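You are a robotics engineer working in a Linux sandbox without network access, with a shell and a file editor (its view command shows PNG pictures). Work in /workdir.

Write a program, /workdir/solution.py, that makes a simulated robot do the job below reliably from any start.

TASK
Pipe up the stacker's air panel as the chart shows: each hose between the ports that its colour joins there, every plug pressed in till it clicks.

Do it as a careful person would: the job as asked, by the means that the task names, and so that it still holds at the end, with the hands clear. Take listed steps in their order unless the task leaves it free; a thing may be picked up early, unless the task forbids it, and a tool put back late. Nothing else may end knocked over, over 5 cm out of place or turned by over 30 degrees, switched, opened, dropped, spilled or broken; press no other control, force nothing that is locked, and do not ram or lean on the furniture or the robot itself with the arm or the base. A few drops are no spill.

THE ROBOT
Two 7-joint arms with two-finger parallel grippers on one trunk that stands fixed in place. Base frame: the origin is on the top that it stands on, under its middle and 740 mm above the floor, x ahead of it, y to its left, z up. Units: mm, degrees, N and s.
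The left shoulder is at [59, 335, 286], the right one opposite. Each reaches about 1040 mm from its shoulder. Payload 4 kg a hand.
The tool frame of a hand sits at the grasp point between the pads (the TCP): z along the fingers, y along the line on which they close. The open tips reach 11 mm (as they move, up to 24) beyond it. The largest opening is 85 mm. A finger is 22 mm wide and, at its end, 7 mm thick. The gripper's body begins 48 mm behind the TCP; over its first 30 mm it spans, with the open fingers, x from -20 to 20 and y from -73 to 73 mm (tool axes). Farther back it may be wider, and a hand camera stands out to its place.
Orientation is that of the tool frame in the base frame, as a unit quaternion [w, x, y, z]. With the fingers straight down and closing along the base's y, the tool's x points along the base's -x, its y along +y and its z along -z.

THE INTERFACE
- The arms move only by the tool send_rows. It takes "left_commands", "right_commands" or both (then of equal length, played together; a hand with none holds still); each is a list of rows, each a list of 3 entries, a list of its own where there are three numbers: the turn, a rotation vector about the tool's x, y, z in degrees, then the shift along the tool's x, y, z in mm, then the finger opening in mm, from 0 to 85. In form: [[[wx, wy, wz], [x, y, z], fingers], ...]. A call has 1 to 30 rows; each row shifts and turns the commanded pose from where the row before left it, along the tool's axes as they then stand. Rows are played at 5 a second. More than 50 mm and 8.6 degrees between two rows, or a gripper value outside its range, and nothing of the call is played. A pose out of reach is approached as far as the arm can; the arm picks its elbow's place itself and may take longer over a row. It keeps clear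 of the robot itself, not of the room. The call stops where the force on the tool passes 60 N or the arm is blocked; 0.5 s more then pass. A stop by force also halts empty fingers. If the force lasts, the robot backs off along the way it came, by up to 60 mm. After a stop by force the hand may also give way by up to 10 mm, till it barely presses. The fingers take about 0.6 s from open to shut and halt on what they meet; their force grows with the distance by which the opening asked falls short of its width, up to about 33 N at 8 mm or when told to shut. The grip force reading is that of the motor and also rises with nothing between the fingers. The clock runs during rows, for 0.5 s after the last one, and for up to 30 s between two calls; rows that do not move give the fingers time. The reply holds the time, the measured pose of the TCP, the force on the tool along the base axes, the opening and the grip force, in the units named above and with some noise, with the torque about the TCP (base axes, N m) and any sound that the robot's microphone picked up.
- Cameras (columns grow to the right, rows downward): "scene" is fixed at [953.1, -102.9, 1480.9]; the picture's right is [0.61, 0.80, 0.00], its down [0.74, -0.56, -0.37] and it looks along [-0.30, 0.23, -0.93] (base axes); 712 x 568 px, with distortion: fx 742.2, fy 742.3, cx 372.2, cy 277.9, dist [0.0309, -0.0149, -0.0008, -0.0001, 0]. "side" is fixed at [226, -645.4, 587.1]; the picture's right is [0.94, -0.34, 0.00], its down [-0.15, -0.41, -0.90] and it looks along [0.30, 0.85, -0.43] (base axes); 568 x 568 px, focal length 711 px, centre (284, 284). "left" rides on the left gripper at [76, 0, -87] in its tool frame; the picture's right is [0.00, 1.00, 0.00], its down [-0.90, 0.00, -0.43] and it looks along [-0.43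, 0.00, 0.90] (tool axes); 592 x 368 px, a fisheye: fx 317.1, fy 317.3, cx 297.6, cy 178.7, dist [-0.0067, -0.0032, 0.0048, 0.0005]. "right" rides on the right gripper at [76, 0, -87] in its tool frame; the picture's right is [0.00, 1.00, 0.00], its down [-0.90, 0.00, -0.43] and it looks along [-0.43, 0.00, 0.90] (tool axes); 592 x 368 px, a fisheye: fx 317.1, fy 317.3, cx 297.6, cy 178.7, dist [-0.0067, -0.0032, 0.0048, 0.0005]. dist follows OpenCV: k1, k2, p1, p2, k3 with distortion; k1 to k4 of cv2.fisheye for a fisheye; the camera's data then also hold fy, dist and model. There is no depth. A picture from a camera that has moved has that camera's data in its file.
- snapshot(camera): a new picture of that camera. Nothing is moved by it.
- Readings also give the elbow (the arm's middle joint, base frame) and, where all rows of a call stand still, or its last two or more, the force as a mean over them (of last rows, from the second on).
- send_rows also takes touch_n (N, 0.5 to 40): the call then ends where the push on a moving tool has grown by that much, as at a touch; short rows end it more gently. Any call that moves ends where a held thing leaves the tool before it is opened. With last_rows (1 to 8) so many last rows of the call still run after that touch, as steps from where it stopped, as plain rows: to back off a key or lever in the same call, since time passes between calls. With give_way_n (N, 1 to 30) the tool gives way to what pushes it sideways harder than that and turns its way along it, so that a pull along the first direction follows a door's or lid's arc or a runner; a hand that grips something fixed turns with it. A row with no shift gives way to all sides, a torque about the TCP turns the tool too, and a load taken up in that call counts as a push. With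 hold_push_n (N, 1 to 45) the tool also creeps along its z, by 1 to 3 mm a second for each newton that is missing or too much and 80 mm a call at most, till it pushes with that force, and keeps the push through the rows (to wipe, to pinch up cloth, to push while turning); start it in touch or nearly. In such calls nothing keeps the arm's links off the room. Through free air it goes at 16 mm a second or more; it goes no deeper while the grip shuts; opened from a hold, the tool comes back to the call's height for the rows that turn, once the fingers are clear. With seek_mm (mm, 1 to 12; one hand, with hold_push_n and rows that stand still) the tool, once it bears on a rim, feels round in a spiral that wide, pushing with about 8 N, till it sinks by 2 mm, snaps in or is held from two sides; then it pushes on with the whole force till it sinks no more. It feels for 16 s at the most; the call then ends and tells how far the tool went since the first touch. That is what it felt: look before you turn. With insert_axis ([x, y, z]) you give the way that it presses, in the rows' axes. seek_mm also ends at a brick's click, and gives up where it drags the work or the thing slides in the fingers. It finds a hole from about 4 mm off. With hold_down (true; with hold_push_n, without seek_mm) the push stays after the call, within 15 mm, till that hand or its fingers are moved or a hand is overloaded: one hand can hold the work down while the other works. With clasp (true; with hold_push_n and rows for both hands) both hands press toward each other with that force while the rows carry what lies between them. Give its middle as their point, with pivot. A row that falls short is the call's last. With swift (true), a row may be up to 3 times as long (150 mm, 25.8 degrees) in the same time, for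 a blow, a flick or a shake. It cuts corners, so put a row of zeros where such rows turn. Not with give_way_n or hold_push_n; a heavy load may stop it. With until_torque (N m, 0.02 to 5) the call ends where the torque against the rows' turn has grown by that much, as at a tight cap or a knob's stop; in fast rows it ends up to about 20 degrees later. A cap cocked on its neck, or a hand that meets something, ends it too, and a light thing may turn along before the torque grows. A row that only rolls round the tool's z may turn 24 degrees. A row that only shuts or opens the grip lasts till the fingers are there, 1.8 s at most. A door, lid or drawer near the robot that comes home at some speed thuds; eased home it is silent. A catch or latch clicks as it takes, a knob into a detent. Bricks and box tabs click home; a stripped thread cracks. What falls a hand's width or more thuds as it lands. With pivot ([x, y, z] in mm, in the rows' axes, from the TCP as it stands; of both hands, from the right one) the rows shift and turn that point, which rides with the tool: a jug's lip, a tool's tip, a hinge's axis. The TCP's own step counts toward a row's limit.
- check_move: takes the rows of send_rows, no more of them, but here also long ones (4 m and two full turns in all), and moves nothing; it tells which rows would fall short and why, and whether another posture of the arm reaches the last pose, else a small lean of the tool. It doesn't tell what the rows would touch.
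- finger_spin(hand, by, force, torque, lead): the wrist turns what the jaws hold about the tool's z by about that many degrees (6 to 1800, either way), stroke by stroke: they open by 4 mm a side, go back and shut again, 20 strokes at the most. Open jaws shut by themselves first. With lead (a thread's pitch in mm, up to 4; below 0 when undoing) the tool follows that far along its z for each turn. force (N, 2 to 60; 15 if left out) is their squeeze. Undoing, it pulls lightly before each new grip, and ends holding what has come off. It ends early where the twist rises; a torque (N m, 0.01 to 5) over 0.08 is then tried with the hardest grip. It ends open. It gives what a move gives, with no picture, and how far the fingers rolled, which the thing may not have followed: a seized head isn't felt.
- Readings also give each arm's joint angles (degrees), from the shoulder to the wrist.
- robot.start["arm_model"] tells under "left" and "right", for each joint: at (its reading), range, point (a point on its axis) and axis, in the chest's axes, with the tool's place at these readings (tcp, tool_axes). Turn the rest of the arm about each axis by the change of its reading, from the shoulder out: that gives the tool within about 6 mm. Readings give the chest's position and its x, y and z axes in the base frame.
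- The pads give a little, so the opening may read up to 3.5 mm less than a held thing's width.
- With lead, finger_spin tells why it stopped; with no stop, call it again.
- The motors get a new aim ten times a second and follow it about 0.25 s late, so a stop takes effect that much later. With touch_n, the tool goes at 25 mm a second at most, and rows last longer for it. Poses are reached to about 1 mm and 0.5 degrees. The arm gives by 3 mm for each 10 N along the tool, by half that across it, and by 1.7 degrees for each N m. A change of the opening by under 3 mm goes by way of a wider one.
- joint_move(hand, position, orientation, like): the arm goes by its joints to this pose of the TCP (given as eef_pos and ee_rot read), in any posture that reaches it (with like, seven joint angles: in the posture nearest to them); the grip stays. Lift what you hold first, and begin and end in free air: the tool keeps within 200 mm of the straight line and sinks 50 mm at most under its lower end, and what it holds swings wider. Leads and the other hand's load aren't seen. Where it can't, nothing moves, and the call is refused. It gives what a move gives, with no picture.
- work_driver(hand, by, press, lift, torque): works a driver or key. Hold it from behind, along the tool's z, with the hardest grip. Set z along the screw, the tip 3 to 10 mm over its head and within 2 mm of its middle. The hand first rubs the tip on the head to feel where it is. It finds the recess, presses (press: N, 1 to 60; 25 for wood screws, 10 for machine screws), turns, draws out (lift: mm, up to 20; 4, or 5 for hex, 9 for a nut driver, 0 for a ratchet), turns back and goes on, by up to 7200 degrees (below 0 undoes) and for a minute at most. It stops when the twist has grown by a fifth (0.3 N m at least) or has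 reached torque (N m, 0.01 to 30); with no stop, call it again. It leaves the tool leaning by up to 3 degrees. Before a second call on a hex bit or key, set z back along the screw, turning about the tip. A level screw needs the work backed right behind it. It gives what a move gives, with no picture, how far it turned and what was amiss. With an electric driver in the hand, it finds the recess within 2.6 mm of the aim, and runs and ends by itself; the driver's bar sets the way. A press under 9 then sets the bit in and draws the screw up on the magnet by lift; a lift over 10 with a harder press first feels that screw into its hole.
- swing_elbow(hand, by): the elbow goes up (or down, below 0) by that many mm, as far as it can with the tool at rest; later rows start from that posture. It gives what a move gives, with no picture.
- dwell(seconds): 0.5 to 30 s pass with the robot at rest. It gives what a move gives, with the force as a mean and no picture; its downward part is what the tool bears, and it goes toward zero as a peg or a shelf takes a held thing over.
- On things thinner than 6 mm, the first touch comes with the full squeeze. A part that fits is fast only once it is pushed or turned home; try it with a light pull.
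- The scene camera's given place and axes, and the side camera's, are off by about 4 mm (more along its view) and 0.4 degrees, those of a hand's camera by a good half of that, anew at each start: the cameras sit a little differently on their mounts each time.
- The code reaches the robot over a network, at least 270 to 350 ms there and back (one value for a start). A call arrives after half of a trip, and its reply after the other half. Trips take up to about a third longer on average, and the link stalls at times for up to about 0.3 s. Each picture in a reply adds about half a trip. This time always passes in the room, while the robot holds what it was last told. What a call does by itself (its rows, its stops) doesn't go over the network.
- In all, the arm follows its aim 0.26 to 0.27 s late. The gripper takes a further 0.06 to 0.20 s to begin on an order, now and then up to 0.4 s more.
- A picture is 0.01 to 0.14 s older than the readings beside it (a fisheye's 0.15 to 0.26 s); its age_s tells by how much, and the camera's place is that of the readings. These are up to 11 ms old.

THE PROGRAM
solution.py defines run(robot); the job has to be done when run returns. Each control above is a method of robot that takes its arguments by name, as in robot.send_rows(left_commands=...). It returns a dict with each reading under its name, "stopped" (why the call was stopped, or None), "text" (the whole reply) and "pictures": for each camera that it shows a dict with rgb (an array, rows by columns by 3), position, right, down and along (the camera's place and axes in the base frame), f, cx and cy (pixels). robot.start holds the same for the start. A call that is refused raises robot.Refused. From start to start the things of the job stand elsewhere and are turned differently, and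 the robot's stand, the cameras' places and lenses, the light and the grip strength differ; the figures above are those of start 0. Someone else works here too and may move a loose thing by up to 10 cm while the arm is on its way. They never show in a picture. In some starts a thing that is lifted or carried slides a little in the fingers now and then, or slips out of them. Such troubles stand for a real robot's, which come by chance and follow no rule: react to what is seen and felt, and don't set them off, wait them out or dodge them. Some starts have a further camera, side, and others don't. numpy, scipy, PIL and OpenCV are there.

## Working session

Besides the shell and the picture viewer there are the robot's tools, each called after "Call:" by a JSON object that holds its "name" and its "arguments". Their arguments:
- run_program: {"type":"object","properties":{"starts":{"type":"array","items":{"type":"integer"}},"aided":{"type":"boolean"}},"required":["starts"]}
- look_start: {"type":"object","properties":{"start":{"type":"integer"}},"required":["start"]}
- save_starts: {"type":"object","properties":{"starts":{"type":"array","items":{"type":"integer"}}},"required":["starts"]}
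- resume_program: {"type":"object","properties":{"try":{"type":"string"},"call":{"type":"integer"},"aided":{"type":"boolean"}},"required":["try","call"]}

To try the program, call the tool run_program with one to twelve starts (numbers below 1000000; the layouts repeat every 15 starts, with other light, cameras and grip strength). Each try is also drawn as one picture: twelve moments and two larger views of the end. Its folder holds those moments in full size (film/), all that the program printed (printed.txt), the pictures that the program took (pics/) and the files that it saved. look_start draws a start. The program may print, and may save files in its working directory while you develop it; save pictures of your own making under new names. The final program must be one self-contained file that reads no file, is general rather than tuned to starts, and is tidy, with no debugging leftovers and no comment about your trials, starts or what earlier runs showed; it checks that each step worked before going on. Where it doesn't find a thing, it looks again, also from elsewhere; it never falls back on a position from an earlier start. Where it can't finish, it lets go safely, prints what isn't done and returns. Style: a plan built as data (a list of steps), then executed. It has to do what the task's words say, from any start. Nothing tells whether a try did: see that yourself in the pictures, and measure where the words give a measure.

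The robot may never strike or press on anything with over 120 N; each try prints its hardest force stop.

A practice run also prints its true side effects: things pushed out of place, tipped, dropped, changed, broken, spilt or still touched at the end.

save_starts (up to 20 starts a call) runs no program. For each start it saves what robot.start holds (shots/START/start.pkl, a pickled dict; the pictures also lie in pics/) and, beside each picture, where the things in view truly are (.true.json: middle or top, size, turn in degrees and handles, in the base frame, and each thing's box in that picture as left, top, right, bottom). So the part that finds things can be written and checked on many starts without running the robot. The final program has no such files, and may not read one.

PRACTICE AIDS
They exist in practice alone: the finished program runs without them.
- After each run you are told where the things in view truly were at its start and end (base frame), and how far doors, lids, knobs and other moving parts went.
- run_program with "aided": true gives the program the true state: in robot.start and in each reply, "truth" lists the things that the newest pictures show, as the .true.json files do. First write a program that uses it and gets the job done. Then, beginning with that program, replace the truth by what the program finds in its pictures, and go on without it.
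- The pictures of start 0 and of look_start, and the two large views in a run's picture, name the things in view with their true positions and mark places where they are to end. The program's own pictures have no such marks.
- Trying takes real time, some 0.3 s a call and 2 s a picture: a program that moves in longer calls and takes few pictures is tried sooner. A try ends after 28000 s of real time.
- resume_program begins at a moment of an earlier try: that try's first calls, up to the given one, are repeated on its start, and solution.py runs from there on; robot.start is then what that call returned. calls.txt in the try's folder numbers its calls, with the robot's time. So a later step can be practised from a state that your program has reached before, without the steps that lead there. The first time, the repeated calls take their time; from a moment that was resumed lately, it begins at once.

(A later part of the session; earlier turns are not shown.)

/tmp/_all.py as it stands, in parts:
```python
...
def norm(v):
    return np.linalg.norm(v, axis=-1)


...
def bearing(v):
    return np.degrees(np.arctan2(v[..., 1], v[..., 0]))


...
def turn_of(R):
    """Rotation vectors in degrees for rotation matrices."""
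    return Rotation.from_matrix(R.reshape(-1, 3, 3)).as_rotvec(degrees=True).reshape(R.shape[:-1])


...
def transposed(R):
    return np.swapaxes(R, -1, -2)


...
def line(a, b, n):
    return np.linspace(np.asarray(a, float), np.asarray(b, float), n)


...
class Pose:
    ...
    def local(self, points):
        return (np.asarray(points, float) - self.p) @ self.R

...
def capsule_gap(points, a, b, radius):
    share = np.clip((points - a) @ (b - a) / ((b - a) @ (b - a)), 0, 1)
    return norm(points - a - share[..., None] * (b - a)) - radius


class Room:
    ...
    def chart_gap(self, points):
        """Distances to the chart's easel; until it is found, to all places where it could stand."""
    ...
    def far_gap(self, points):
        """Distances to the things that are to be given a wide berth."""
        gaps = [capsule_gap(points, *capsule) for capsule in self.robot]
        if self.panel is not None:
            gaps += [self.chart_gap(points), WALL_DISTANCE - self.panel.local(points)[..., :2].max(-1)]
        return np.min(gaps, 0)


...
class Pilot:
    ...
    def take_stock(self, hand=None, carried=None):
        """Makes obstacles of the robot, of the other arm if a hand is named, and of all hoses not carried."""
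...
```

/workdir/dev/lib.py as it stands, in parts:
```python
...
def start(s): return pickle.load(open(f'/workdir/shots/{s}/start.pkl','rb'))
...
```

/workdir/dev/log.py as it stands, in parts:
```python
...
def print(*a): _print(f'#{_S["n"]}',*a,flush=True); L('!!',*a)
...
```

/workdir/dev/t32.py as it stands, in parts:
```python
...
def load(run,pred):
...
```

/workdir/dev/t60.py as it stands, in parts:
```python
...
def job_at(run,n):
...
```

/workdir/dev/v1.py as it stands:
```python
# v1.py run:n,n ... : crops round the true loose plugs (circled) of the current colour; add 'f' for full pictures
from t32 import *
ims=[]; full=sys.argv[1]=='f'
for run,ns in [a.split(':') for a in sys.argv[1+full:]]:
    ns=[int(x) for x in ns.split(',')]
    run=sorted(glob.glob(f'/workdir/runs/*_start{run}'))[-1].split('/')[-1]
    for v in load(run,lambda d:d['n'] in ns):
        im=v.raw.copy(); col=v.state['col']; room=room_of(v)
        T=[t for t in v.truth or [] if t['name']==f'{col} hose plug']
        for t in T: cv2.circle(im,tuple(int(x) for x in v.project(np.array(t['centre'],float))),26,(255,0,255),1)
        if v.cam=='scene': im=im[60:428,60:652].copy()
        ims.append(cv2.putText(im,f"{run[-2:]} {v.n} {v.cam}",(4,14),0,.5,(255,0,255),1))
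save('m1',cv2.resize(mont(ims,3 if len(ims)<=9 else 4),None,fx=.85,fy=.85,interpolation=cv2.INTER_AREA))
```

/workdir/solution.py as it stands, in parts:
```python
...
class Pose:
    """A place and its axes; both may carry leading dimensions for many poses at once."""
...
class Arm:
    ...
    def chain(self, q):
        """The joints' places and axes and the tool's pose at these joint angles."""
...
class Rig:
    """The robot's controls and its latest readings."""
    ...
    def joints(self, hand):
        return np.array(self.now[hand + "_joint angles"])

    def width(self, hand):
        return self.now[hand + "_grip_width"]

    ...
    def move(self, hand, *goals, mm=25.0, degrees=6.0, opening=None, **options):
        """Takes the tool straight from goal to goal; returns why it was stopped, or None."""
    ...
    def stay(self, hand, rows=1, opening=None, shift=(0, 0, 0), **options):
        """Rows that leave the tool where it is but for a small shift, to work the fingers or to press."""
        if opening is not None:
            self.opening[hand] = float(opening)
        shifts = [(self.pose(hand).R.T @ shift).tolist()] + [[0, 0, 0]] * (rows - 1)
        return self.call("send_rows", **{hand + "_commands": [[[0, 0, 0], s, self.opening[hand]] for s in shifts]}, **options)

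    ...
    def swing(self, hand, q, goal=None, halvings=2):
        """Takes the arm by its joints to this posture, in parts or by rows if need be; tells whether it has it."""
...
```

```bash
cd /workdir/dev; sed -n '/^class Cloud/,$p' src/30_room.py; cat t60.py; cat t32.py
```

```text
class Cloud:
    """Beads as thick as a hose, and the cost of coming near them."""

    def __init__(self, *beads):
        self.beads = np.concatenate([[[0, 0, -1e3, 0, 0]], *beads])
        self.tree = cKDTree(self.beads[:, :3])
        self.arches = np.float32(self.beads[self.beads[:, 4] >= 0][::2])

    def cost(self, points, radii, wanted):
        """For sets of spheres along the last axis: about 1 for a touch of a soft hose."""
        far = np.max(radii) + wanted + HOSE_RADIUS
        gap, index = np.full(points.shape[:-1], np.inf), np.zeros(points.shape[:-1], int)
        if len(self.beads) > 1:
            near = ((points > self.beads[1:, :3].min(0) - far) & (points < self.beads[1:, :3].max(0) + far)).all(-1)
            gap[near], index[near] = self.tree.query(points[near], distance_upper_bound=far)
        return (self.beads[index % len(self.beads), 3] * shortfall(gap - radii - HOSE_RADIUS, wanted)).max(-1)

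    def hurdle(self, a, b):
        """The height of the plugged-in hoses that stand across the line between two places."""
        flat = np.array([1, 1, 0])
        return self.arches[capsule_gap(self.arches[:, :3] * flat, a * flat, b * flat, 10) < 0, 2].max(initial=0)

    def hooking(self, places, bottoms):
        """From 0 to 1, the risk that what swings under these places down to these heights gets behind a plugged-in hose."""
        near = ramp(norm(np.float32(places[..., None, :2]) - self.arches[:, :2]), 170, 100)
        return (near * ramp(self.arches[:, 2] - np.float32(bottoms[..., None]), -20, 60)).max(-1)

    def clearance(self, tools):
        """How far the hand's hull stays outside the berths of the hoses that are plugged in."""
        normals = np.float32(HAND_HULL[:, :3] @ transposed(tools.R))
        offsets = np.float32(HAND_HULL[:, 3] - apply(normals, tools.p))
        return ((normals @ self.arches[:, :3].T + offsets[..., None]).max(-2) - self.arches[:, 4]).min(-1)


def snag_cost(clearance):
    """A hose that the hand only brushes slides off again; one that gets deep in may catch and pull its plugs out."""
    return np.maximum(0, -clearance / 16) ** 3


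def shortfall(gap, wanted):
    """Zero for a gap as wide as wanted, one for a touch, and more beyond."""
    return np.maximum(0, 1 - gap / wanted) ** 2


def capsule_gap(points, a, b, radius):
    share = np.clip((points - a) @ (b - a) / ((b - a) @ (b - a)), 0, 1)
    return norm(points - a - share[..., None] * (b - a)) - radius


class Room:
    """All that is known of the surroundings, with distances to it."""

    def __init__(self):
        self.panel = None
        self.chart = None
        self.hoses = {colour: Hose(colour) for colour in COLOURS}
        self.robot = []  # capsules of the mast, the arms' feet and the resting arm
        self.area = None  # the hull round the panel and the hoses: the bench is free of other things there

    def claim(self, points):
        """Adds these places to the work area."""
        known = [] if self.area is None else [self.area.points[self.area.vertices]]
        self.area = ConvexHull(np.concatenate(known + [np.reshape(points, (-1, 3))[:, :2]]))

    def outside(self, points):
        """How far these places are outside the work area."""
        if self.area is None:
            return np.full(points.shape[:-1], np.inf)
        return (points[..., :2] @ self.area.equations[:, :2].T + self.area.equations[:, 2]).max(-1)

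    def port(self, name):
        return self.panel.points(PORTS[name])

    def seated(self, colour, port):
        """The plug as it sits in this port."""
        return Plug(colour, self.port(port) + SLEEVE_HALF * UP, -UP, 1.0, port)

    def cloud(self, but=None):
        """All hoses but the one of this colour."""
        return Cloud(*(hose.beads() for hose in self.hoses.values() if hose.colour != but))

    def burden(self, hose, plug, gone=()):
        """From 0 to 1, the risk that others come along if a hose is lifted by this plug: it hooks one that it passes under, then over."""
        curve, risks = hose.curve(plug), [0.0]
        for other in (self.hoses[colour] for colour in dict(hose.under) if len(curve) and colour not in gone):
            under, over = ([norm(curve - place).argmin() / HOSE_POINTS for colour, place in lower.under if colour == upper.colour]
                           for lower, upper in ((hose, other), (other, hose)))
            risks.append(1.0 if min(under) + 0.04 < max(over, default=0) else 0.15 + 0.6 * ramp(min(under), 0.6, 0.3))
        return max(risks)

    def edge_gap(self, points):
        """How far these places are inside the bench's front edge."""
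        return self.panel.local(points)[..., 1] - BENCH_EDGE

    def may_hold_plug(self, points):
        """Whether these places are on or over the bench, within reach and not inside anything."""
        inside = (self.edge_gap(points) > -40) & (self.panel.local(points)[..., :2].max(-1) < WALL_DISTANCE)
        free = (self.bench_gap(points + 8 * UP) > 4) & (self.chart is None or self.chart_gap(points) > 0)
        return inside & free & (norm(points) < 1200)

    def bench_gap(self, points):
        """Distances to the bench top and the panel."""
        gap = points[..., 2].copy()
        if self.panel is not None:
            near = (gap < 130) & (norm(points[..., :2] - self.panel.points(PANEL_MIDDLE)[:2]) < 300)
            x, y, z = self.panel.local(points[near]).astype(np.float32).T[..., None]
            b, ports = np.float32(PANEL_BLOCKS.T), np.float32(list(PORTS.values())).T
            flat = np.hypot(np.maximum(0, np.maximum(b[0] - x, x - b[1])), np.maximum(0, np.maximum(b[2] - y, y - b[3])))
            flat = np.hstack([flat, np.maximum(0, np.hypot(x - ports[0], y - ports[1]) - 9)])
            over = z - np.append(b[4], ports[2])
            gap[near] = np.minimum(gap[near], np.where(flat > 0, np.hypot(flat, np.maximum(over, 0)), over).min(-1))
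        return gap

    def ground(self, points):
        """The height of whatever is under a plug that stands at these places."""
        x, y, _ = np.moveaxis(self.panel.local(points), -1, 0)[..., None]
        b = PANEL_BLOCKS.T
        return (b[4] * ((x > b[0] - 4) & (x < b[1] + 4) & (y > b[2] - 4) & (y < b[3] + 4))).max(-1)

    def chart_gap(self, points):
        """Distances to the chart's easel; until it is found, to all places where it could stand."""
        if self.chart is not None:
            foot, half = self.chart, CHART_HALF_WIDTH
        else:
            foot, half = Pose(self.panel.points([0, 225, 0]), self.panel.R), 340
        x, y, z = np.moveaxis(foot.local(points), -1, 0)
        faces = np.stack([np.maximum(z * np.cos(CHART_SLOPE) - y * np.sin(CHART_SLOPE), z - CHART_HEIGHT),
                          np.abs(x) - half, y - CHART_DEPTH], -1)
        return norm(np.maximum(faces, 0)) + np.minimum(faces.max(-1), 0)

    def far_gap(self, points):
        """Distances to the things that are to be given a wide berth."""
        gaps = [capsule_gap(points, *capsule) for capsule in self.robot]
        if self.panel is not None:
            gaps += [self.chart_gap(points), WALL_DISTANCE - self.panel.local(points)[..., :2].max(-1)]
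        return np.min(gaps, 0)


from t32 import *
from fake import Fake
def job_at(run,n):
    V=load(run,lambda d:d['n']==n); v=V[0]; s=int(run.split('start')[1])
    f=Fake(s%15); f.start={**f.start,**v.now}; f.now=f.start
    j=Job(f); r=room_of(v); j.room.panel,j.room.chart,j.room.hoses=r.panel,r.chart,r.hoses
    for c,p in dict(blue=['AIR','P'],green=['A','OUT'],yellow=['B','IN'],red=['C','DOWN'],black=['D','UP']).items(): j.room.hoses[c].ports=p
    room=j.room
    room.claim(room.panel.points([(x, y, 0) for x in PANEL_BLOCKS[0, :2] for y in PANEL_BLOCKS[0, 2:4]]))
    room.claim(room.chart.points([[-CHART_HALF_WIDTH, 0, 0], [CHART_HALF_WIDTH, 0, 0]]))
    for h in room.hoses.values():
        if len(h.plugs)==2: room.claim(h.beads()[:,:3])
    return j,v
if __name__=='__main__':
  for run,n in [('013_start30',35),('013_start30',50),('013_start30',67)]:
    j,v=job_at(run,n); P=j.planner; hose=j.room.hoses['black']; P.pauses={'black':('D','red')}
    print(n,[(p.middle,p.axis,round(p.match,2)) for p in hose.plugs])
    j.pilot.take_stock(carried='black'); pr=P.outlook(hose); picks,ch=P.pick_costs(hose); se=P.seating_costs(pr)
    print(' picks',picks[:,0]); print(' seat',se.min((0,4))[:,0])
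    for plug in hose.plugs:
        tools=plug.frames(0*TILTS)*grip_pose(TILTS,7.0)
        print('  hard',P.hard_cost(tools),'reach',P.reach_costs(tools)[0],'spare',j.rig.arms['left'].spare(tools),'side',hose.side(plug))
    o=P.first_plug(hose,False); print(' ->',o and o.cost)
from lib import *
def load(run,pred):
    mounts={h:Mount([2.5]*3+[.3]*3) for h in HANDS}; mounts['scene']=Mount([6]*3+[.5]*3); out=[]
    with open(f'/workdir/runs/{run}/log.pkl','rb') as f:
        while True:
            try: d=pickle.load(f)
            except EOFError: break
            if not pred(d) and d['n']>14: continue
            d['pic']['rgb']=cv2.imdecode(d['pic']['rgb'],-1)
            c=d['cam']; n=d['now']
            hand=(Pose(np.array(n[c+'_eef_pos']),q2R(n[c+'_ee_rot'])),n[c+'_grip_width']) if c in HANDS else ()
            v=View(d['pic'],mounts[c],*hand); v.raw=d['pic']['rgb']; v.n=d['n']; v.cam=c; v.who=d['who']; v.truth=d['truth']; v.now=n; v.state=d['state']; v.run=run
            mounts[c].learn(d['err'])
            if pred(d): out.append(v)
    return out
def room_of(v):
    room=Room(); s=v.state; room.panel=Pose(*s['panel']); room.chart=s['chart'] and Pose(*s['chart'])
    for c,ps in s['hoses'].items(): room.hoses[c].plugs=[Plug(c,m,a,k,p) for m,a,k,p in ps]
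    return room
RUNS=[os.path.basename(r) for r in sorted(glob.glob('/workdir/runs/012_*'))]
if __name__=='__main__':
  ims=[]
  for run in RUNS:
    out=[]
    for v in load(run,lambda d:d['who'].startswith('look<hanging')):
        room=room_of(v); col=v.state['col']; held=(v.tool*Pose(*v.state['grip']).inverse()).p
        t=[t for t in v.truth if t['name']==col+' hose plug' and norm(t['centre']-held)>20]
        def allowed(points):
            away = points - held
            return (norm(away[:, :2]) < 150) & (away[:, 2] < -70) & (away[:, 2] > -200)
        P=spot(v,col,room,allowed); p=P[0] if P else None
        if not t: out.append(f'{v.n} no truth'); continue
        rel=t[0]['centre']-held; px=v.project(np.array(t[0]['centre'],float))
        out.append(f"{v.n}:{col[:3]} r{norm(rel[:2]):.0f} z{rel[2]:.0f} "+(f"m{p.match:.1f} daz{wrap(bearing(p.middle-held)-bearing(rel)):.0f} e{norm(p.middle-t[0]['centre']):.0f}" if p else 'NONE'))
        if p is None or p.match<.4 or norm(p.middle-t[0]['centre'])>25:
            im=v.raw.copy(); cv2.circle(im,tuple(int(x) for x in px),22,(255,0,255),1); ims.append(cv2.putText(im,f"{run[-2:]} {v.n} {col}",(4,14),0,.5,(255,0,255),1))
    print(run[-2:],' | '.join(out))
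  save('m1',cv2.resize(mont(ims[:16],4),None,fx=.8,fy=.8)); print(len(ims))
```

```bash
cd /workdir/dev; export OMP_NUM_THREADS=1 OPENBLAS_NUM_THREADS=1; cat src/60_rig.py | sed -n 1,94p; cat > t80.py <<'EOF'
from t60 import *
j,v=job_at('018_start116',185); arm=j.rig.arms['left']; j.pilot.take_stock('left','yellow'); room=j.room
a=np.array([94,13,39,114,39,88,-131.]); b=np.array([-23,19,-67,107,47,89,48.])
print('chart',room.chart.p,bearing(room.chart.R[:,0]),'shoulder',arm.shoulder, room.chart.local(arm.shoulder))
for q in line(a,b,11):
    links,root,tool=arm.links(q)
    print(q.round(), 'root',(room.chart_gap(root)-52).round(), 'links',(room.far_gap(links)-arm.LINK_RADII).round(), room.chart.local(root[0]).round())
EOF
python3 t80.py; python3 v1.py 116:182,215,226 131:246; grep -n "190\|189" ../runs/018_start116/calls.txt | head -5 | cut -c1-300
```

```text
# ---------------------------------------------------------------- driving the robot

class Rig:
    """The robot's controls and its latest readings."""

    def __init__(self, robot):
        self.robot, self.now = robot, robot.start
        chest = Pose(np.array(self.now["chest position"]), np.array(self.now["chest axes"]).T)
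        self.arms = {hand: Arm(self.now["arm_model"][hand], chest) for hand in HANDS}
        self.mounts = {hand: Mount([2.5, 2.5, 4.0, 0.3, 0.3, 0.3]) for hand in HANDS}
        self.mounts["scene"] = Mount([6.0] * 3 + [0.5] * 3)
        self.opening = {hand: 85.0 for hand in HANDS}
        self.home = {hand: self.pose(hand) for hand in HANDS}
        self.snaps = self.pops = 0  # how often a plug was heard to latch, and to be pulled out

    def call(self, control, **arguments):
        try:
            self.now = getattr(self.robot, control)(**arguments)
        except self.robot.Refused as refusal:
            raise Refusal(f"{control} was refused: {refusal}") from refusal
        heard = str(self.now.get("heard", ""))
        self.snaps += "snap" in heard or "click" in heard
        self.pops += heard.count("pop")
        return self.now["stopped"]

    def pose(self, hand):
        w, x, y, z = self.now[hand + "_ee_rot"]
        return Pose(np.array(self.now[hand + "_eef_pos"]), Rotation.from_quat([x, y, z, w]).as_matrix())

    def joints(self, hand):
        return np.array(self.now[hand + "_joint angles"])

    def width(self, hand):
        return self.now[hand + "_grip_width"]

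    def force(self, hand):
        return np.array(self.now.get(hand + "_mean force", self.now[hand + "_contact_force"]))

    def weigh(self, hand):
        """The weight that hangs from the fingers."""
        loads = []
        for _ in range(8):
            self.call("dwell", seconds=0.5)
            loads.append(-self.force(hand)[2])
        return np.mean(loads)

    def look(self, camera):
        picture = self.robot.snapshot(camera=camera)["pictures"][camera]
        hand = (self.pose(camera), self.width(camera)) if camera in HANDS else ()
        return View(picture, self.mounts[camera], *hand)

    def move(self, hand, *goals, mm=25.0, degrees=6.0, opening=None, **options):
        """Takes the tool straight from goal to goal; returns why it was stopped, or None."""
        if opening is not None:
            self.opening[hand] = float(opening)
        way = steps_through([self.pose(hand), *goals], mm, degrees)
        steps = way[:-1].inverse() * way[1:]
        rows = [[w.tolist(), s.tolist(), self.opening[hand]] for w, s in zip(turn_of(steps.R), steps.p)]
        for first in range(0, len(rows), 30):
            stopped = self.call("send_rows", **{hand + "_commands": rows[first:first + 30]}, **options)
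            if stopped:
                return stopped
        return "it fell short" if norm(self.pose(hand).p - goals[-1].p) > 12 else None

    def stay(self, hand, rows=1, opening=None, shift=(0, 0, 0), **options):
        """Rows that leave the tool where it is but for a small shift, to work the fingers or to press."""
        if opening is not None:
            self.opening[hand] = float(opening)
        shifts = [(self.pose(hand).R.T @ shift).tolist()] + [[0, 0, 0]] * (rows - 1)
        return self.call("send_rows", **{hand + "_commands": [[[0, 0, 0], s, self.opening[hand]] for s in shifts]}, **options)

    def press(self, hand, push, seek=None):
        """Presses straight down, feeling round for a hole this far or else yielding to what pushes sideways."""
        options = {"seek_mm": seek} if seek else {"shift": 0.25 * self.force(hand).clip(-10, 10) * [1, 1, 0]}
        self.stay(hand, 4, hold_push_n=push, insert_axis=(self.pose(hand).R.T @ -UP).tolist(), **options)

    def swing(self, hand, q, goal=None, halvings=2):
        """Takes the arm by its joints to this posture, in parts or by rows if need be; tells whether it has it."""
        arm, start = self.arms[hand], self.joints(hand)
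        goal = goal or arm.chain(q)[2]
        x, y, z, w = Rotation.from_matrix(goal.R).as_quat()
        try:
            stopped = self.call("joint_move", hand=hand, position=goal.p.tolist(), orientation=[w, x, y, z], like=q.tolist())
        except Refusal:
            span = np.abs(q - start).max()
            if halvings and span > 25:
                return self.swing(hand, arm.between(start, q), None, halvings - 1) and self.swing(hand, q, goal, halvings - 1)
            tools = arm.chain(line(start, q, int(span / 8) + 2))[2]
            stopped = self.move(hand, *(tools[i] for i in range(1, len(tools.p) - 1)), goal)
        if stopped:
            raise Setback(f"the {hand} arm was stopped on its way: {stopped}")
        return np.abs(self.joints(hand) - q).max() < 20


chart [324.   490.09   0.  ] 45.972104964571685 shoulder [ 59.9 329.9 285.8] [-298.73   78.55  285.8 ]
[  94.   13.   39.  114.   39.   88. -131.] root [ 90. 111. 130. 154.] links [ 57. 101. 104. 119. 108. 116. 131. 172.] [-292.   52.  334.]
[  82.   14.   28.  113.   40.   88. -113.] root [ 86. 108. 129. 152.] links [ 57. 111. 119. 129. 123. 133. 149. 189.] [-287.   54.  334.]
[ 71.  14.  18. 113.  41.  88. -95.] root [ 82. 104. 127. 151.] links [ 57. 120. 132. 144. 141. 152. 168. 206.] [-282.   56.  334.]
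[ 59.  15.   7. 112.  41.  88. -77.] root [ 77. 100. 125. 150.] links [ 57. 126. 141. 163. 161. 172. 187. 224.] [-278.   60.  334.]
[ 47.  15.  -3. 111.  42.  88. -59.] root [ 72.  95. 121. 148.] links [ 57. 130. 146. 184. 182. 193. 205. 242.] [-275.   64.  334.]
[ 36.  16. -14. 110.  43.  88. -42.] root [ 67.  90. 117. 145.] links [ 57. 130. 146. 206. 204. 213. 223. 259.] [-272.   69.  334.]
[ 24.  17. -25. 110.  44.  89. -24.] root [ 62.  84. 111. 140.] links [ 57. 126. 142. 229. 225. 232. 241. 276.] [-270.   74.  334.]
[ 12.  17. -35. 109.  45.  89.  -6.] root [ 58.  78. 105. 134.] links [ 57. 119. 132. 225. 246. 251. 258. 280.] [-270.   80.  334.]
[  0.  18. -46. 108.  45.  89.  12.] root [ 54.  73.  99. 127.] links [ 57. 108. 118. 212. 266. 269. 273. 283.] [-270.   85.  334.]
[-11.  18. -56. 108.  46.  89.  30.] root [ 51.  67.  92. 123.] links [ 57.  94.  98. 195. 264. 285. 287. 286.] [-272.   91.  333.]
[-23.  19. -67. 107.  47.  89.  48.] root [ 49.  63.  91. 121.] links [ 58.  77.  75. 174. 245. 287. 299. 289.] [-274.   96.  333.]
56:56 189.3 s dwell
57:57 189.7 s snapshot
189:189 599.8 s joint_move
190:190 603.6 s dwell
382:382 1190.6 s send_rows
```

View /workdir/dev/m1.png

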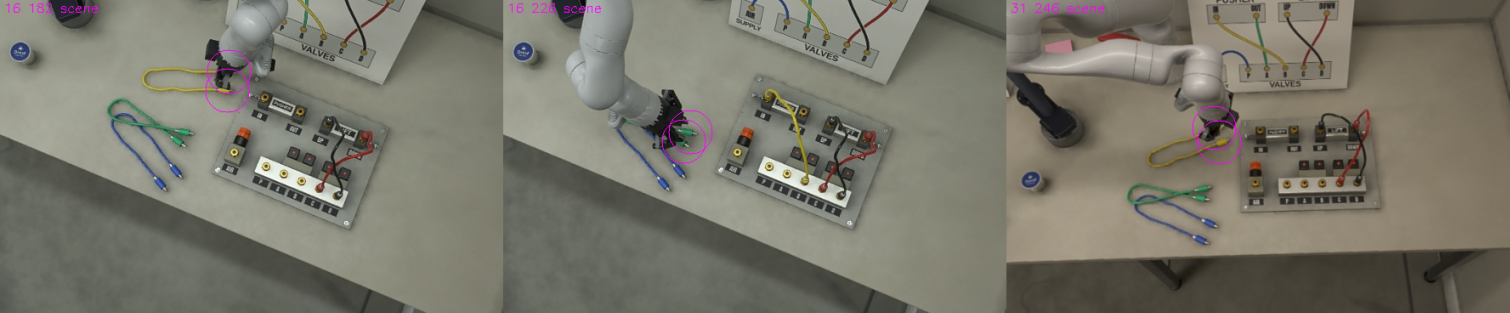

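```bash
cd /workdir/dev; export OMP_NUM_THREADS=1 OPENBLAS_NUM_THREADS=1; grep -E "#(189|190) " ../runs/018_start116/log.txt | cut -c1-200;  grep -E "#(252|253) " ../runs/018_start131/log.txt | cut -c1-200; cat s3.py; cat s4.py; python3 - <<'EOF'
import pickle
d=pickle.load(open('/workdir/shots/11/start.pkl','rb')); print(d['arm_model']['left']['range'])
EOF
```

```text
   #189 t=587 cpu 0 real 13 l rows 22  p[332.  256.1 341.4] q[  94   13   39  114   39   88 -131] F[-1.  -0.9 -0.4] w16.1   
   #190 t=600 cpu 0 real 37 l dq 3  p[401.8 335.  307.3] q[-23  19 -67 107  47  89  48] F[ 1.3 -0.1  0.6] w16.1   
   #252 t=711 cpu 0 real 13 l rows 22  p[331.9 255.1 340.4] q[  93   13   38  114   39   88 -131] F[-1.2  0.4 -0.4] w16.0   
   #253 t=724 cpu 0 real 32 l dq 3  p[404.8 336.9 309.3] q[-24  19 -66 107  47  88  49] F[ 0.5 -0.4 -0.7] w16.0   
import re,glob,sys,numpy as np
tot=0;flip=0;rows=[];ref=[];H=np.zeros(8,int)
for f in sorted(sum([glob.glob(f'/workdir/runs/{r}_*/log.txt') for r in sys.argv[1:]],[])):
    last={}; L=open(f).read().split('\n')
    for i,l in enumerate(L):
        if 'refused' in l and 'from [' in l: ref.append(l)
        m=re.match(r'\s+#(\d+) t=(\d+) cpu \d+ real (\d+) (\w) (dq|rows) (\d+).*?p\[(.*?)\] q\[(.*?)\]',l)
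        if not m: continue
        q=np.array(m.group(8).split(),float); h=m.group(4); p=np.array(m.group(7).split(),float)
        if m.group(5)=='dq' and h in last:
            tot+=1; fl=last[h][0][5]*q[5]<0; flip+=fl; dq=int(m.group(6)); H[np.searchsorted([2,4,8,12,20,40,80],dq,'right')]+=1
            if dq>=12: rows.append(f"{f.split('/')[-2][1:].replace('start','')} #{m.group(1)} dq{dq} real {m.group(3)} {last[h][0].astype(int).tolist()}->{q.astype(int).tolist()} z{last[h][1][2]:.0f}->{p[2]:.0f} {'BLOCK' if 'blocked' in l else ''}".replace(', ',','))
        last[h]=(q,p)
print(tot,flip,H,len(ref)); print('\n'.join(rows))
import re,glob,sys,numpy as np
rows=[]
for f in sorted(sum([glob.glob(f'/workdir/runs/{r}_*/log.txt') for r in sys.argv[1:]],[])):
    last={}
    for l in open(f):
        m=re.match(r'\s+#(\d+) t=(\d+) cpu \d+ real (\d+) (\w) (dq|rows) (\d+).*?p\[(.*?)\] q\[(.*?)\]',l)
        if not m: continue
        q=np.array(m.group(8).split(),float); h=m.group(4); p=np.array(m.group(7).split(),float); t=int(m.group(2))
        if m.group(5)=='dq' and h in last:
            k=re.search(r'like \[(.*?)\]',l); g=np.array(k.group(1).split(),float) if k else q
            a=last[h][0]
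            if a[5]*g[5]<0:
                s=a[5]/(a[5]-g[5]); c=a+s*(g-a)
                rows.append((int(m.group(6)),'force' in l or 'blocked' in l,f.split('/')[-2][1:].replace('start',''),int(m.group(1)),c.round().astype(int).tolist(),(g-a).astype(int).tolist(),int(last[h][1][2]),int(p[2])))
        last[h]=(q,p,t)
rows.sort(key=lambda r:-r[0])
print(len(rows))
for r in rows[:16]: print(str(r).replace(', ',','))
c5=np.array([abs(abs(r[4][4])-90) for r in rows]); dq=np.array([r[0] for r in rows])
for lo,hi in ((0,10),(10,20),(20,40),(40,91)):
    s=(c5>=lo)&(c5<hi); print(lo,hi,s.sum(),(dq[s]>=12).sum())
[[-175.0, 175.0], [-126.0, 126.0], [-175.0, 175.0], [2.0, 145.0], [-175.0, 175.0], [-117.0, 117.0], [-175.0, 175.0]]
```

```bash
cd /workdir/dev; export OMP_NUM_THREADS=1 OPENBLAS_NUM_THREADS=1; cat > t80.py <<'EOF'
from t60 import *
import re
j,v=job_at('018_start116',185); arm=j.rig.arms['left']; j.pilot.take_stock('left','yellow'); room=j.room
for q in ([-68,34,-75,104,-132,-31,57.],):
    links,root,tool=arm.links(np.array(q)); print('root',(room.chart_gap(root)-52).round(), 'links',(room.far_gap(links)-arm.LINK_RADII).round(), room.chart.local(root).round().tolist())
print([ (t['name'],t.get('centre',t.get('top')),t['size']) for t in load('018_start131',lambda d:d['n']==1)[0].truth if 'plug' not in t['name']])
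j,v=job_at('018_start105',[x.n for x in load('018_start105',lambda d:30<d['n']<50)][0]); arm=j.rig.arms['left']; j.pilot.take_stock('left','yellow'); room=j.room
print(room.chart.local(arm.shoulder))
for q in ([110,-41,89,102,-126,-40,-18.],):
    links,root,tool=arm.links(np.array(q)); print('root',(room.chart_gap(root)-52).round(), 'links',(room.far_gap(links)-arm.LINK_RADII).round(), room.chart.local(root).round().tolist())
# all moves with big q1 change and small q2
for f in sorted(glob.glob('/workdir/runs/01[5-8]_*/log.txt')):
    last={}
    for l in open(f):
        m=re.match(r'\s+#(\d+) t=(\d+) cpu (\d+) real (\d+) (\w) (dq|rows) (\d+).*?p\[(.*?)\] q\[(.*?)\]',l)
        if not m: continue
        q=np.array(m[9].split(),float); h=m[5]; t=int(m[2])
        if m[6]=='dq' and h in last and h=='l':
            a=last[h][0]
            if abs(a[0]-q[0])>85 and min(abs(a[1]),abs(q[1]))<20: print(f.split('/')[-2][1:].replace('start',''),m[1],a.astype(int).tolist(),q.astype(int).tolist(),'dt',t-lt-int(m[3]),'exp',round(1.3+np.abs(a-q).max()/19),'real',m[4])
        last[h]=(q,); lt=t
EOF
python3 t80.py | sed 's/, /,/g'
```

```text
root [44. 54. 73. 98.] links [  2. -23. -65.  29.  94. 158. 212. 253.] [[-283.0,112.0,328.0],[-264.0,117.0,357.0],[-243.0,116.0,386.0],[-221.0,112.0,416.0]]Traceback (most recent call last):
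  File "/workdir/dev/t80.py", line 6, in <module>
    print([ (t['name'],t.get('centre',t.get('top')),t['size']) for t in load('018_start131',lambda d:d['n']==1)[0].truth if 'plug' not in t['name']])
                                                    ~^^^^^^^^
KeyError: 'size'
```

```bash
cd /workdir/dev; export OMP_NUM_THREADS=1 OPENBLAS_NUM_THREADS=1; sed -i "s/,t\['size'\])/,t.get('size'))/" t80.py; python3 t80.py | sed 's/, /,/g'
```

```text
root [44. 54. 73. 98.] links [  2. -23. -65.  29.  94. 158. 212. 253.] [[-283.0,112.0,328.0],[-264.0,117.0,357.0],[-243.0,116.0,386.0],[-221.0,112.0,416.0]]
[('blue air hose',[379.0,30.0,4.0],None),('green air hose',[327.0,54.0,8.0],None),('yellow air hose',[269.0,177.0,4.0],None),('red air hose',[841.0,650.0,4.0],None),('black air hose',[727.0,713.0,4.0],None),('hose chart',[258.0,553.0,133.0],[420.0,193.0,265.0])]
[-293.77  131.35  285.8 ]
root [21. 36. 60. 86.] links [  5. -24. -69.  34. 108. 180. 242. 288.] [[-254.0,120.0,324.0],[-234.0,131.0,351.0],[-217.0,149.0,378.0],[-201.0,168.0,404.0]]
15_60 188 [76,32,26,119,31,70,-146] [-23,19,-67,107,47,89,48] dt 13 exp 12 real 13
15_67 398 [91,7,97,122,8,33,149] [-9,23,46,72,114,-61,152] dt 7 exp 7 real 7
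16_75 384 [-40,1,-37,61,81,16,44] [48,21,55,92,142,-44,-36] dt 6 exp 6 real 2
16_75 474 [-43,14,3,131,-82,28,-61] [65,25,104,121,-42,42,-150] dt 6 exp 7 real 5
16_75 552 [-155,-41,-95,62,-48,96,57] [-61,-7,-15,75,51,12,40] dt 8 exp 7 real 10
16_75 965 [-147,-43,-90,83,-51,85,6] [1,17,1,43,20,104,-62] dt 8 exp 9 real 22
16_75 1093 [86,10,118,122,-35,27,-84] [-29,58,-15,51,-19,65,84] dt -4 exp 10 real 17
16_75 1239 [-147,-34,-145,118,-54,47,-50] [-37,5,-65,114,-5,48,-96] dt 6 exp 7 real 4
16_75 1240 [-37,5,-65,114,-5,48,-96] [74,46,16,110,44,48,-141] dt 6 exp 7 real 4
16_75 1365 [-138,-47,-117,27,44,110,89] [-42,15,-19,72,-38,54,150] dt 5 exp 6 real 3
16_78 152 [41,14,33,79,-81,-24,-87] [153,-60,134,90,39,97,-1] dt 7 exp 8 real 6
18_116 190 [94,13,39,114,39,88,-131] [-23,19,-67,107,47,89,48] dt 13 exp 11 real 37
18_116 328 [-98,-26,-147,111,50,71,152] [-8,4,-15,124,-6,64,13] dt 8 exp 9 real 9
18_125 295 [84,13,125,113,134,-70,-30] [-24,33,24,71,136,-102,67] dt 7 exp 7 real 7
18_131 196 [-163,-57,-106,139,-134,78,-57] [-67,-4,-42,116,-43,63,-27] dt 6 exp 6 real 6
18_131 197 [-67,-4,-42,116,-43,63,-27] [26,49,19,92,49,48,2] dt 5 exp 6 real 6
18_131 253 [93,13,38,114,39,88,-131] [-24,19,-66,107,47,88,49] dt 13 exp 11 real 32
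18_131 382 [-148,-66,-158,44,-160,-87,-114] [-44,6,-71,74,-80,-21,-23] dt 7 exp 7 real 17
```

```bash
cd /workdir/dev; cat build.sh; cat src/*.py > ../solution.py; cat >> ../solution.py <<'EOF'

def run(robot):
    rig = Rig(robot)
    a=np.array([94,13,39,114,39,88,-131.]); b=np.array([-23,19,-67,107,47,89,48.])
    for q in (a,b):
        rig.swing('left',q); print(rig.now['time'],rig.joints('left'),[l for l in rig.now['text'].split('\n') if not l.startswith(('left_','right_','chest'))])
EOF
```

```text
#!/bin/bash
cd /workdir/dev
if [ "$1" = final ]; then cat src/*.py > ../solution.py; else cat src/*.py log.py $1 > ../solution.py; fi
python3 -m py_compile ../solution.py && wc -l ../solution.py; date
```

Call:
{"name": "run_program", "arguments": {"starts": [131], "aided": true}}

```text
start 131: the program ran to its end; ended at 16 s after 2 calls; force stops 0; side effects: none; picture: runs/019_start131/film.png
truly, at the start (base frame, mm): blue air hose middle [379.0, 30.0, 4.0]; blue hose plug middle [496.0, 43.0, 8.0], turned 108.0 degrees; blue hose plug middle [482.0, 89.0, 8.0], turned 108.0 degrees; green air hose middle [327.0, 54.0, 8.0]; green hose plug middle [416.0, 120.0, 10.0], turned -60.0 degrees; green hose plug middle [400.0, 143.0, 8.0], turned -34.0 degrees; yellow air hose middle [269.0, 177.0, 4.0]; yellow hose plug middle [339.0, 272.0, 8.0], turned 154.0 degrees; yellow hose plug middle [297.0, 293.0, 8.0], turned 156.0 degrees; red air hose middle [841.0, 650.0, 4.0]; red hose plug middle [837.0, 531.0, 8.0], turned 166.0 degrees; red hose plug middle [791.0, 543.0, 8.0], turned 167.0 degrees; black air hose middle [727.0, 713.0, 4.0]; black hose plug middle [652.0, 621.0, 8.0], turned 129.0 degrees; black hose plug middle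 [622.0, 658.0, 8.0], turned 129.0 degrees; hose chart middle [258.0, 553.0, 133.0], turned 46.0 degrees
truly, at the end (base frame, mm): blue air hose middle [379.0, 30.0, 4.0]; blue hose plug middle [496.0, 43.0, 8.0], turned 108.0 degrees; blue hose plug middle [482.0, 89.0, 8.0], turned 108.0 degrees; green air hose middle [327.0, 54.0, 8.0]; green hose plug middle [416.0, 120.0, 10.0], turned -60.0 degrees; green hose plug middle [400.0, 143.0, 8.0], turned -34.0 degrees; yellow air hose middle [269.0, 177.0, 4.0]; yellow hose plug middle [339.0, 272.0, 8.0], turned 154.0 degrees; yellow hose plug middle [297.0, 293.0, 8.0], turned 156.0 degrees; red air hose middle [841.0, 650.0, 4.0]; red hose plug middle [837.0, 531.0, 8.0], turned 166.0 degrees; red hose plug middle [791.0, 543.0, 8.0], turned 167.0 degrees; black air hose middle [727.0, 713.0, 4.0]; black hose plug middle [652.0, 621.0, 8.0], turned 129.0 degrees; black hose plug middle [622.0, 658.0, 8.0], turned 129.0 degrees; hose chart middle [258.0, 553.0, 133.0], turned 46.0 degrees
5.4 [  92.    12.7   36.4  114.1   39.3   88.4 -131.8] ['time: 5.4']
15.4 [-22.9  18.3 -66.2 107.2  46.5  88.1  48.5] ['time: 15.4']
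```

```bash
cd /workdir/dev; cat src/*.py > ../solution.py; cat >> ../solution.py <<'EOF'

def run(robot):
    rig = Rig(robot); arm=rig.arms['left']
    def P(p,q): return Pose(np.array(p,float),arm.chain(np.array(q,float))[2].R)
    def say(): print(rig.now['time'],rig.joints('left'),rig.width('left'),[l for l in rig.now['text'].split('\n') if not l.startswith(('left_','right_','chest'))])
    rig.stay('left',opening=32)
    rig.swing('left',np.array([94,13,39,114,39,88,-131.]))
    q=[78,52,13,120,36,56,-163]; rig.swing('left',np.array(q,float),P([307,204.4,63.7],q)); say()
    rig.move('left',P([332.5,255.2,22.5],[84,62,30,125,30,36,-155]),mm=10); rig.stay('left',opening=0); say()
    rig.move('left',P([331.9,255.1,340.4],[93,13,38,114,39,88,-131]),mm=15); say()
    q=[-24,19,-66,107,47,88,49]; rig.swing('left',np.array(q,float),P([404.8,336.9,309.3],q)); say()
EOF
```

```text
(no output)
```

Call:
{"name": "run_program", "arguments": {"starts": [131], "aided": true}}

```text
start 131: the program ran to its end; ended at 32 s after 7 calls; force stops 0; side effects: ap yellow hose a is still touched; picture: runs/020_start131/film.png
truly, at the start (base frame, mm): blue air hose middle [379.0, 30.0, 4.0]; blue hose plug middle [496.0, 43.0, 8.0], turned 108.0 degrees; blue hose plug middle [482.0, 89.0, 8.0], turned 108.0 degrees; green air hose middle [327.0, 54.0, 8.0]; green hose plug middle [416.0, 120.0, 10.0], turned -60.0 degrees; green hose plug middle [400.0, 143.0, 8.0], turned -34.0 degrees; yellow air hose middle [269.0, 177.0, 4.0]; yellow hose plug middle [339.0, 272.0, 8.0], turned 154.0 degrees; yellow hose plug middle [297.0, 293.0, 8.0], turned 156.0 degrees; red air hose middle [841.0, 650.0, 4.0]; red hose plug middle [837.0, 531.0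, 8.0], turned 166.0 degrees; red hose plug middle [791.0, 543.0, 8.0], turned 167.0 degrees; black air hose middle [727.0, 713.0, 4.0]; black hose plug middle [652.0, 621.0, 8.0], turned 129.0 degrees; black hose plug middle [622.0, 658.0, 8.0], turned 129.0 degrees; hose chart middle [258.0, 553.0, 133.0], turned 46.0 degrees
truly, at the end (base frame, mm): blue air hose middle [379.0, 30.0, 4.0]; blue hose plug middle [496.0, 43.0, 8.0], turned 108.0 degrees; blue hose plug middle [482.0, 89.0, 8.0], turned 108.0 degrees; green air hose middle [327.0, 54.0, 8.0]; green hose plug middle [416.0, 120.0, 10.0], turned -60.0 degrees; green hose plug middle [400.0, 143.0, 8.0], turned -34.0 degrees; yellow air hose middle [493.0, 343.0, 331.0]; yellow hose plug middle [408.0, 351.0, 291.0], turned -16.0 degrees; yellow hose plug middle [489.0, 341.0, 178.0], turned -12.0 degrees; red air hose middle [841.0, 650.0, 4.0]; red hose plug middle [837.0, 531.0, 8.0], turned 166.0 degrees; red hose plug middle [791.0, 543.0, 8.0], turned 167.0 degrees; black air hose middle [727.0, 713.0, 4.0]; black hose plug middle [652.0, 621.0, 8.0], turned 129.0 degrees; black hose plug middle [622.0, 658.0, 8.0], turned 129.0 degrees; hose chart middle [258.0, 553.0, 133.0], turned 46.0 degrees
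10.2 [  79.4   52.4   14.3  119.2   34.5   55.9 -161.7] 32.0 ['time: 10.2']
14.0 [  84.2   61.5   30.1  125.5   29.9   36.  -154.5] 15.8 ['time: 14.0', "left joints allow a turn about the tool's z of: [360.0, -80.0]"]
19.3 [  95.6   13.1   40.7  114.6   38.6   87.5 -131.2] 15.8 ['time: 19.3', "left joints allow a turn about the tool's z of: [310.0, -80.0]"]
31.6 [-22.8  18.8 -65.6 106.5  46.6  88.5  48.6] 15.8 ['time: 31.6', 'the left upper arm leant on something, up to 56 N', 'hardest press of base, trunk or arm so far: 52 N']
```

View /workdir/runs/020_start131/film.png

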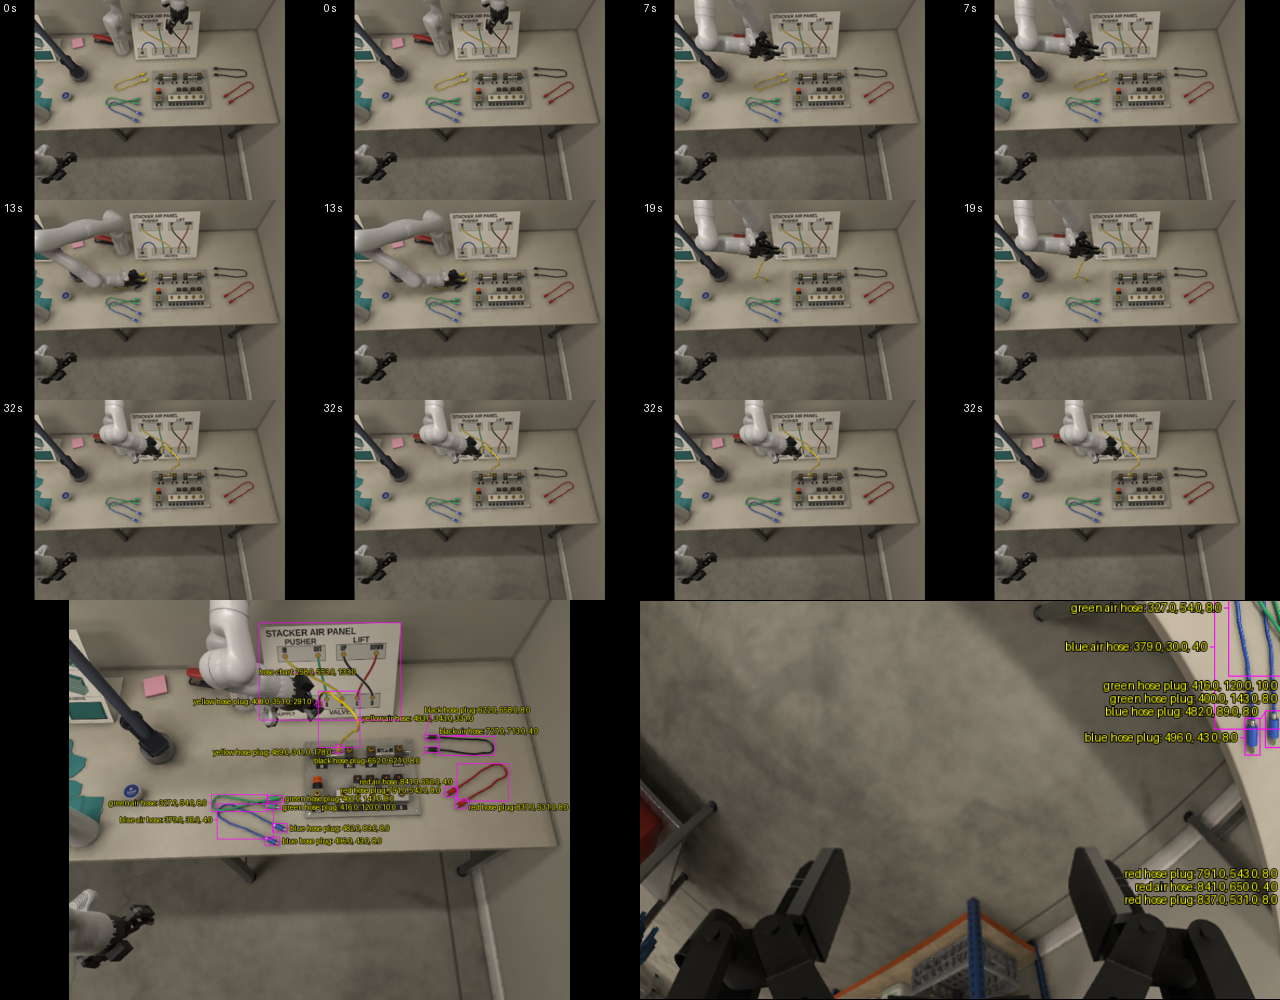

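```bash
cd /workdir/dev; export OMP_NUM_THREADS=1 OPENBLAS_NUM_THREADS=1; cat > t81.py <<'EOF'
from t60 import *
import re
j,v=job_at('018_start116',185); arms=j.rig.arms
R=[]
for f in sorted(glob.glob('/workdir/runs/01[5-8]_*/log.txt')):
    last={}; lt=0
    for l in open(f):
        m=re.match(r'\s+#(\d+) t=(\d+) cpu (\d+) real (\d+) (\w) (dq|rows) (\d+).*?p\[(.*?)\] q\[(.*?)\].*? w([\d.]+)',l)
        if 'look' in l or 'refused' in l: lt=None
        if not m: continue
        q=np.array(m[9].split(),float); h=m[5]; t=int(m[2])
        if m[6]=='dq' and h in last and lt is not None and int(m[7])<8:
            a=last[h]; arm=arms['left' if h=='l' else 'right']; T=arm.chain(line(a,q,21))[2]; P=T.p
            strays=capsule_gap(P,P[0],P[-1]+1e-3,0).max(); sinks=min(P[0,2],P[-1,2])-P[:,2].min()
            length=norm(np.diff(P,axis=0)).sum(); rot=norm(turn_of(transposed(T.R[:-1])@T.R[1:])).sum()
            R.append((f.split('/')[-2][1:].replace('start','')+'#'+m[1],a,q,t-lt-int(m[3]),np.abs(a-q).max(),length,rot,strays,sinks,float(m[10]),int(m[3])))
        last[h]=q; lt=t
X=np.array([r[3:] for r in R]); print(len(R))
ex=X[:,0]-(0.9+X[:,1]/19.5)
print(np.histogram(ex,np.arange(-3,8)))
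for i in np.argsort(-ex)[:28]: r=R[i]; print(r[0],r[1].astype(int).tolist(),r[2].astype(int).tolist(),'ex %.1f'%ex[i],'span,len,rot,stray,sink,w,cpu',np.round(r[4:]).astype(int).tolist())
EOF
python3 t81.py | sed 's/, /,/g'
```

```text
2852
(array([   0,  15,1150,1533, 132,  19,   2,   1,   0,   0]),array([-3,-2,-1, 0, 1, 2, 3, 4, 5, 6, 7]))
15_60#37 [2,74,61,34,-13,94,-97] [51,35,90,96,-63,47,-140] ex 4.9 span,len,rot,stray,sink,w,cpu [62,350,113,49,0,16,0]
15_64#278 [56,51,-43,106,-70,-69,48] [27,57,-79,61,-116,-62,-13] ex 4.0 span,len,rot,stray,sink,w,cpu [61,213,149,20,0,16,1]
18_113#141 [78,16,31,97,-129,-67,80] [6,21,10,64,-154,-78,-60] ex 3.9 span,len,rot,stray,sink,w,cpu [140,374,203,32,0,16,0]
16_79#295 [62,9,-4,116,-125,-79,55] [22,46,-1,34,-144,-111,-103] ex 3.0 span,len,rot,stray,sink,w,cpu [158,273,222,46,0,16,3]
18_105#195 [63,15,-7,95,-139,-108,47] [28,39,22,36,-157,-112,-92] ex 3.0 span,len,rot,stray,sink,w,cpu [139,309,202,37,0,16,0]
18_116#190 [94,13,39,114,39,88,-131] [-23,19,-67,107,47,89,48] ex 2.9 span,len,rot,stray,sink,w,cpu [179,123,176,23,12,16,0]
15_68#329 [37,54,-43,98,-95,-92,33] [7,9,-15,94,-152,-51,-49] ex 2.9 span,len,rot,stray,sink,w,cpu [82,334,170,42,0,16,0]
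18_131#253 [93,13,38,114,39,88,-131] [-24,19,-66,107,47,88,49] ex 2.9 span,len,rot,stray,sink,w,cpu [180,130,175,23,11,16,0]
18_106#166 [65,6,-5,119,-130,-86,49] [28,39,22,35,-158,-112,-92] ex 2.9 span,len,rot,stray,sink,w,cpu [141,283,217,32,0,16,0]
17_95#267 [-17,42,-96,92,-1,108,105] [12,32,8,92,-37,106,0] ex 2.7 span,len,rot,stray,sink,w,cpu [105,206,179,35,0,16,7]
15_70#570 [-2,46,-46,102,-97,15,88] [9,56,-81,66,-125,-61,1] ex 2.6 span,len,rot,stray,sink,w,cpu [87,162,125,65,0,16,0]
16_80#20 [18,67,66,75,-70,51,-86] [-8,53,-3,72,-144,-36,-64] ex 2.6 span,len,rot,stray,sink,w,cpu [87,306,104,126,0,32,0]
15_71#38 [8,72,63,48,-13,84,-94] [51,35,91,96,-63,47,-140] ex 2.5 span,len,rot,stray,sink,w,cpu [50,348,115,43,0,16,0]
16_79#388 [14,18,-8,112,-130,-29,-76] [9,27,-50,89,-104,-82,76] ex 2.3 span,len,rot,stray,sink,w,cpu [152,189,170,18,0,15,14]
15_64#330 [66,34,-1,133,-107,-58,15] [58,12,3,93,-135,-87,-40] ex 2.3 span,len,rot,stray,sink,w,cpu [55,270,121,33,0,16,3]
16_85#273 [61,13,-6,111,-125,-81,54] [21,55,1,31,-150,-113,-118] ex 2.3 span,len,rot,stray,sink,w,cpu [172,269,233,38,0,16,6]
16_79#222 [26,43,-65,89,-108,-37,46] [25,30,-69,107,-87,-28,103] ex 2.2 span,len,rot,stray,sink,w,cpu [57,135,92,10,0,16,0]
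16_79#31 [18,6,44,74,-68,40,-56] [20,11,67,117,-37,97,-31] ex 2.2 span,len,rot,stray,sink,w,cpu [57,631,85,117,0,16,0]
15_61#156 [68,24,-3,134,-121,-66,21] [20,38,-1,65,-147,-91,-114] ex 2.2 span,len,rot,stray,sink,w,cpu [135,286,216,42,0,16,0]
17_104#37 [35,15,-58,101,30,75,0] [37,18,-1,68,-8,33,-116] ex 2.2 span,len,rot,stray,sink,w,cpu [116,549,192,93,0,16,0]
15_60#188 [76,32,26,119,31,70,-146] [-23,19,-67,107,47,89,48] ex 2.2 span,len,rot,stray,sink,w,cpu [194,169,184,23,6,16,0]
18_110#328 [62,16,-5,108,-119,-73,60] [26,14,-13,63,-141,-90,-19] ex 2.0 span,len,rot,stray,sink,w,cpu [79,243,139,17,0,16,1]
15_70#509 [-24,30,-15,99,94,-60,86] [-21,24,23,79,132,-101,119] ex 2.0 span,len,rot,stray,sink,w,cpu [41,269,61,14,3,16,0]
15_72#111 [35,47,-21,84,-148,-105,12] [2,44,-1,50,-146,-96,-107] ex 2.0 span,len,rot,stray,sink,w,cpu [119,425,182,57,0,16,0]
15_65#43 [-6,63,19,32,16,98,-108] [19,17,34,102,-65,19,-116] ex 1.9 span,len,rot,stray,sink,w,cpu [81,400,110,101,6,16,0]
15_70#569 [-9,49,-33,103,-67,30,131] [-2,46,-46,102,-97,15,88] ex 1.9 span,len,rot,stray,sink,w,cpu [43,154,62,11,0,16,6]
17_101#48 [-12,38,34,65,-11,81,-82] [17,27,62,68,-52,77,-125] ex 1.9 span,len,rot,stray,sink,w,cpu [43,319,61,22,0,16,0]
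15_64#384 [28,38,-34,96,-108,-74,22] [10,13,-12,105,-143,-39,-60] ex 1.9 span,len,rot,stray,sink,w,cpu [82,184,134,19,0,16,0]
```

```bash
cd /workdir/dev; python3 - <<'EOF'
s=open('../solution.py').read()
i=s.index("    q=[-24,19,-66,107,47,88,49]; rig.swing")
s=s[:i]+'''    a=rig.joints('left'); b=np.array([-24,19,-66,107,47,88,49.])
    for name,shares in (('4 legs',[.25,.5,.75,1]),('back',[0]),('2 legs',[.5,1]),('back 2',[.5,0]),('.75',[.75]),('back',[0])):
        print(name)
        for s in shares: rig.swing('left',a+s*(b-a)); say()
    print('no q7'); c=b.copy(); c[6]=-60; rig.swing('left',c); say()
'''
open('../solution.py','w').write(s)
EOF
```

```text
(no output)
```

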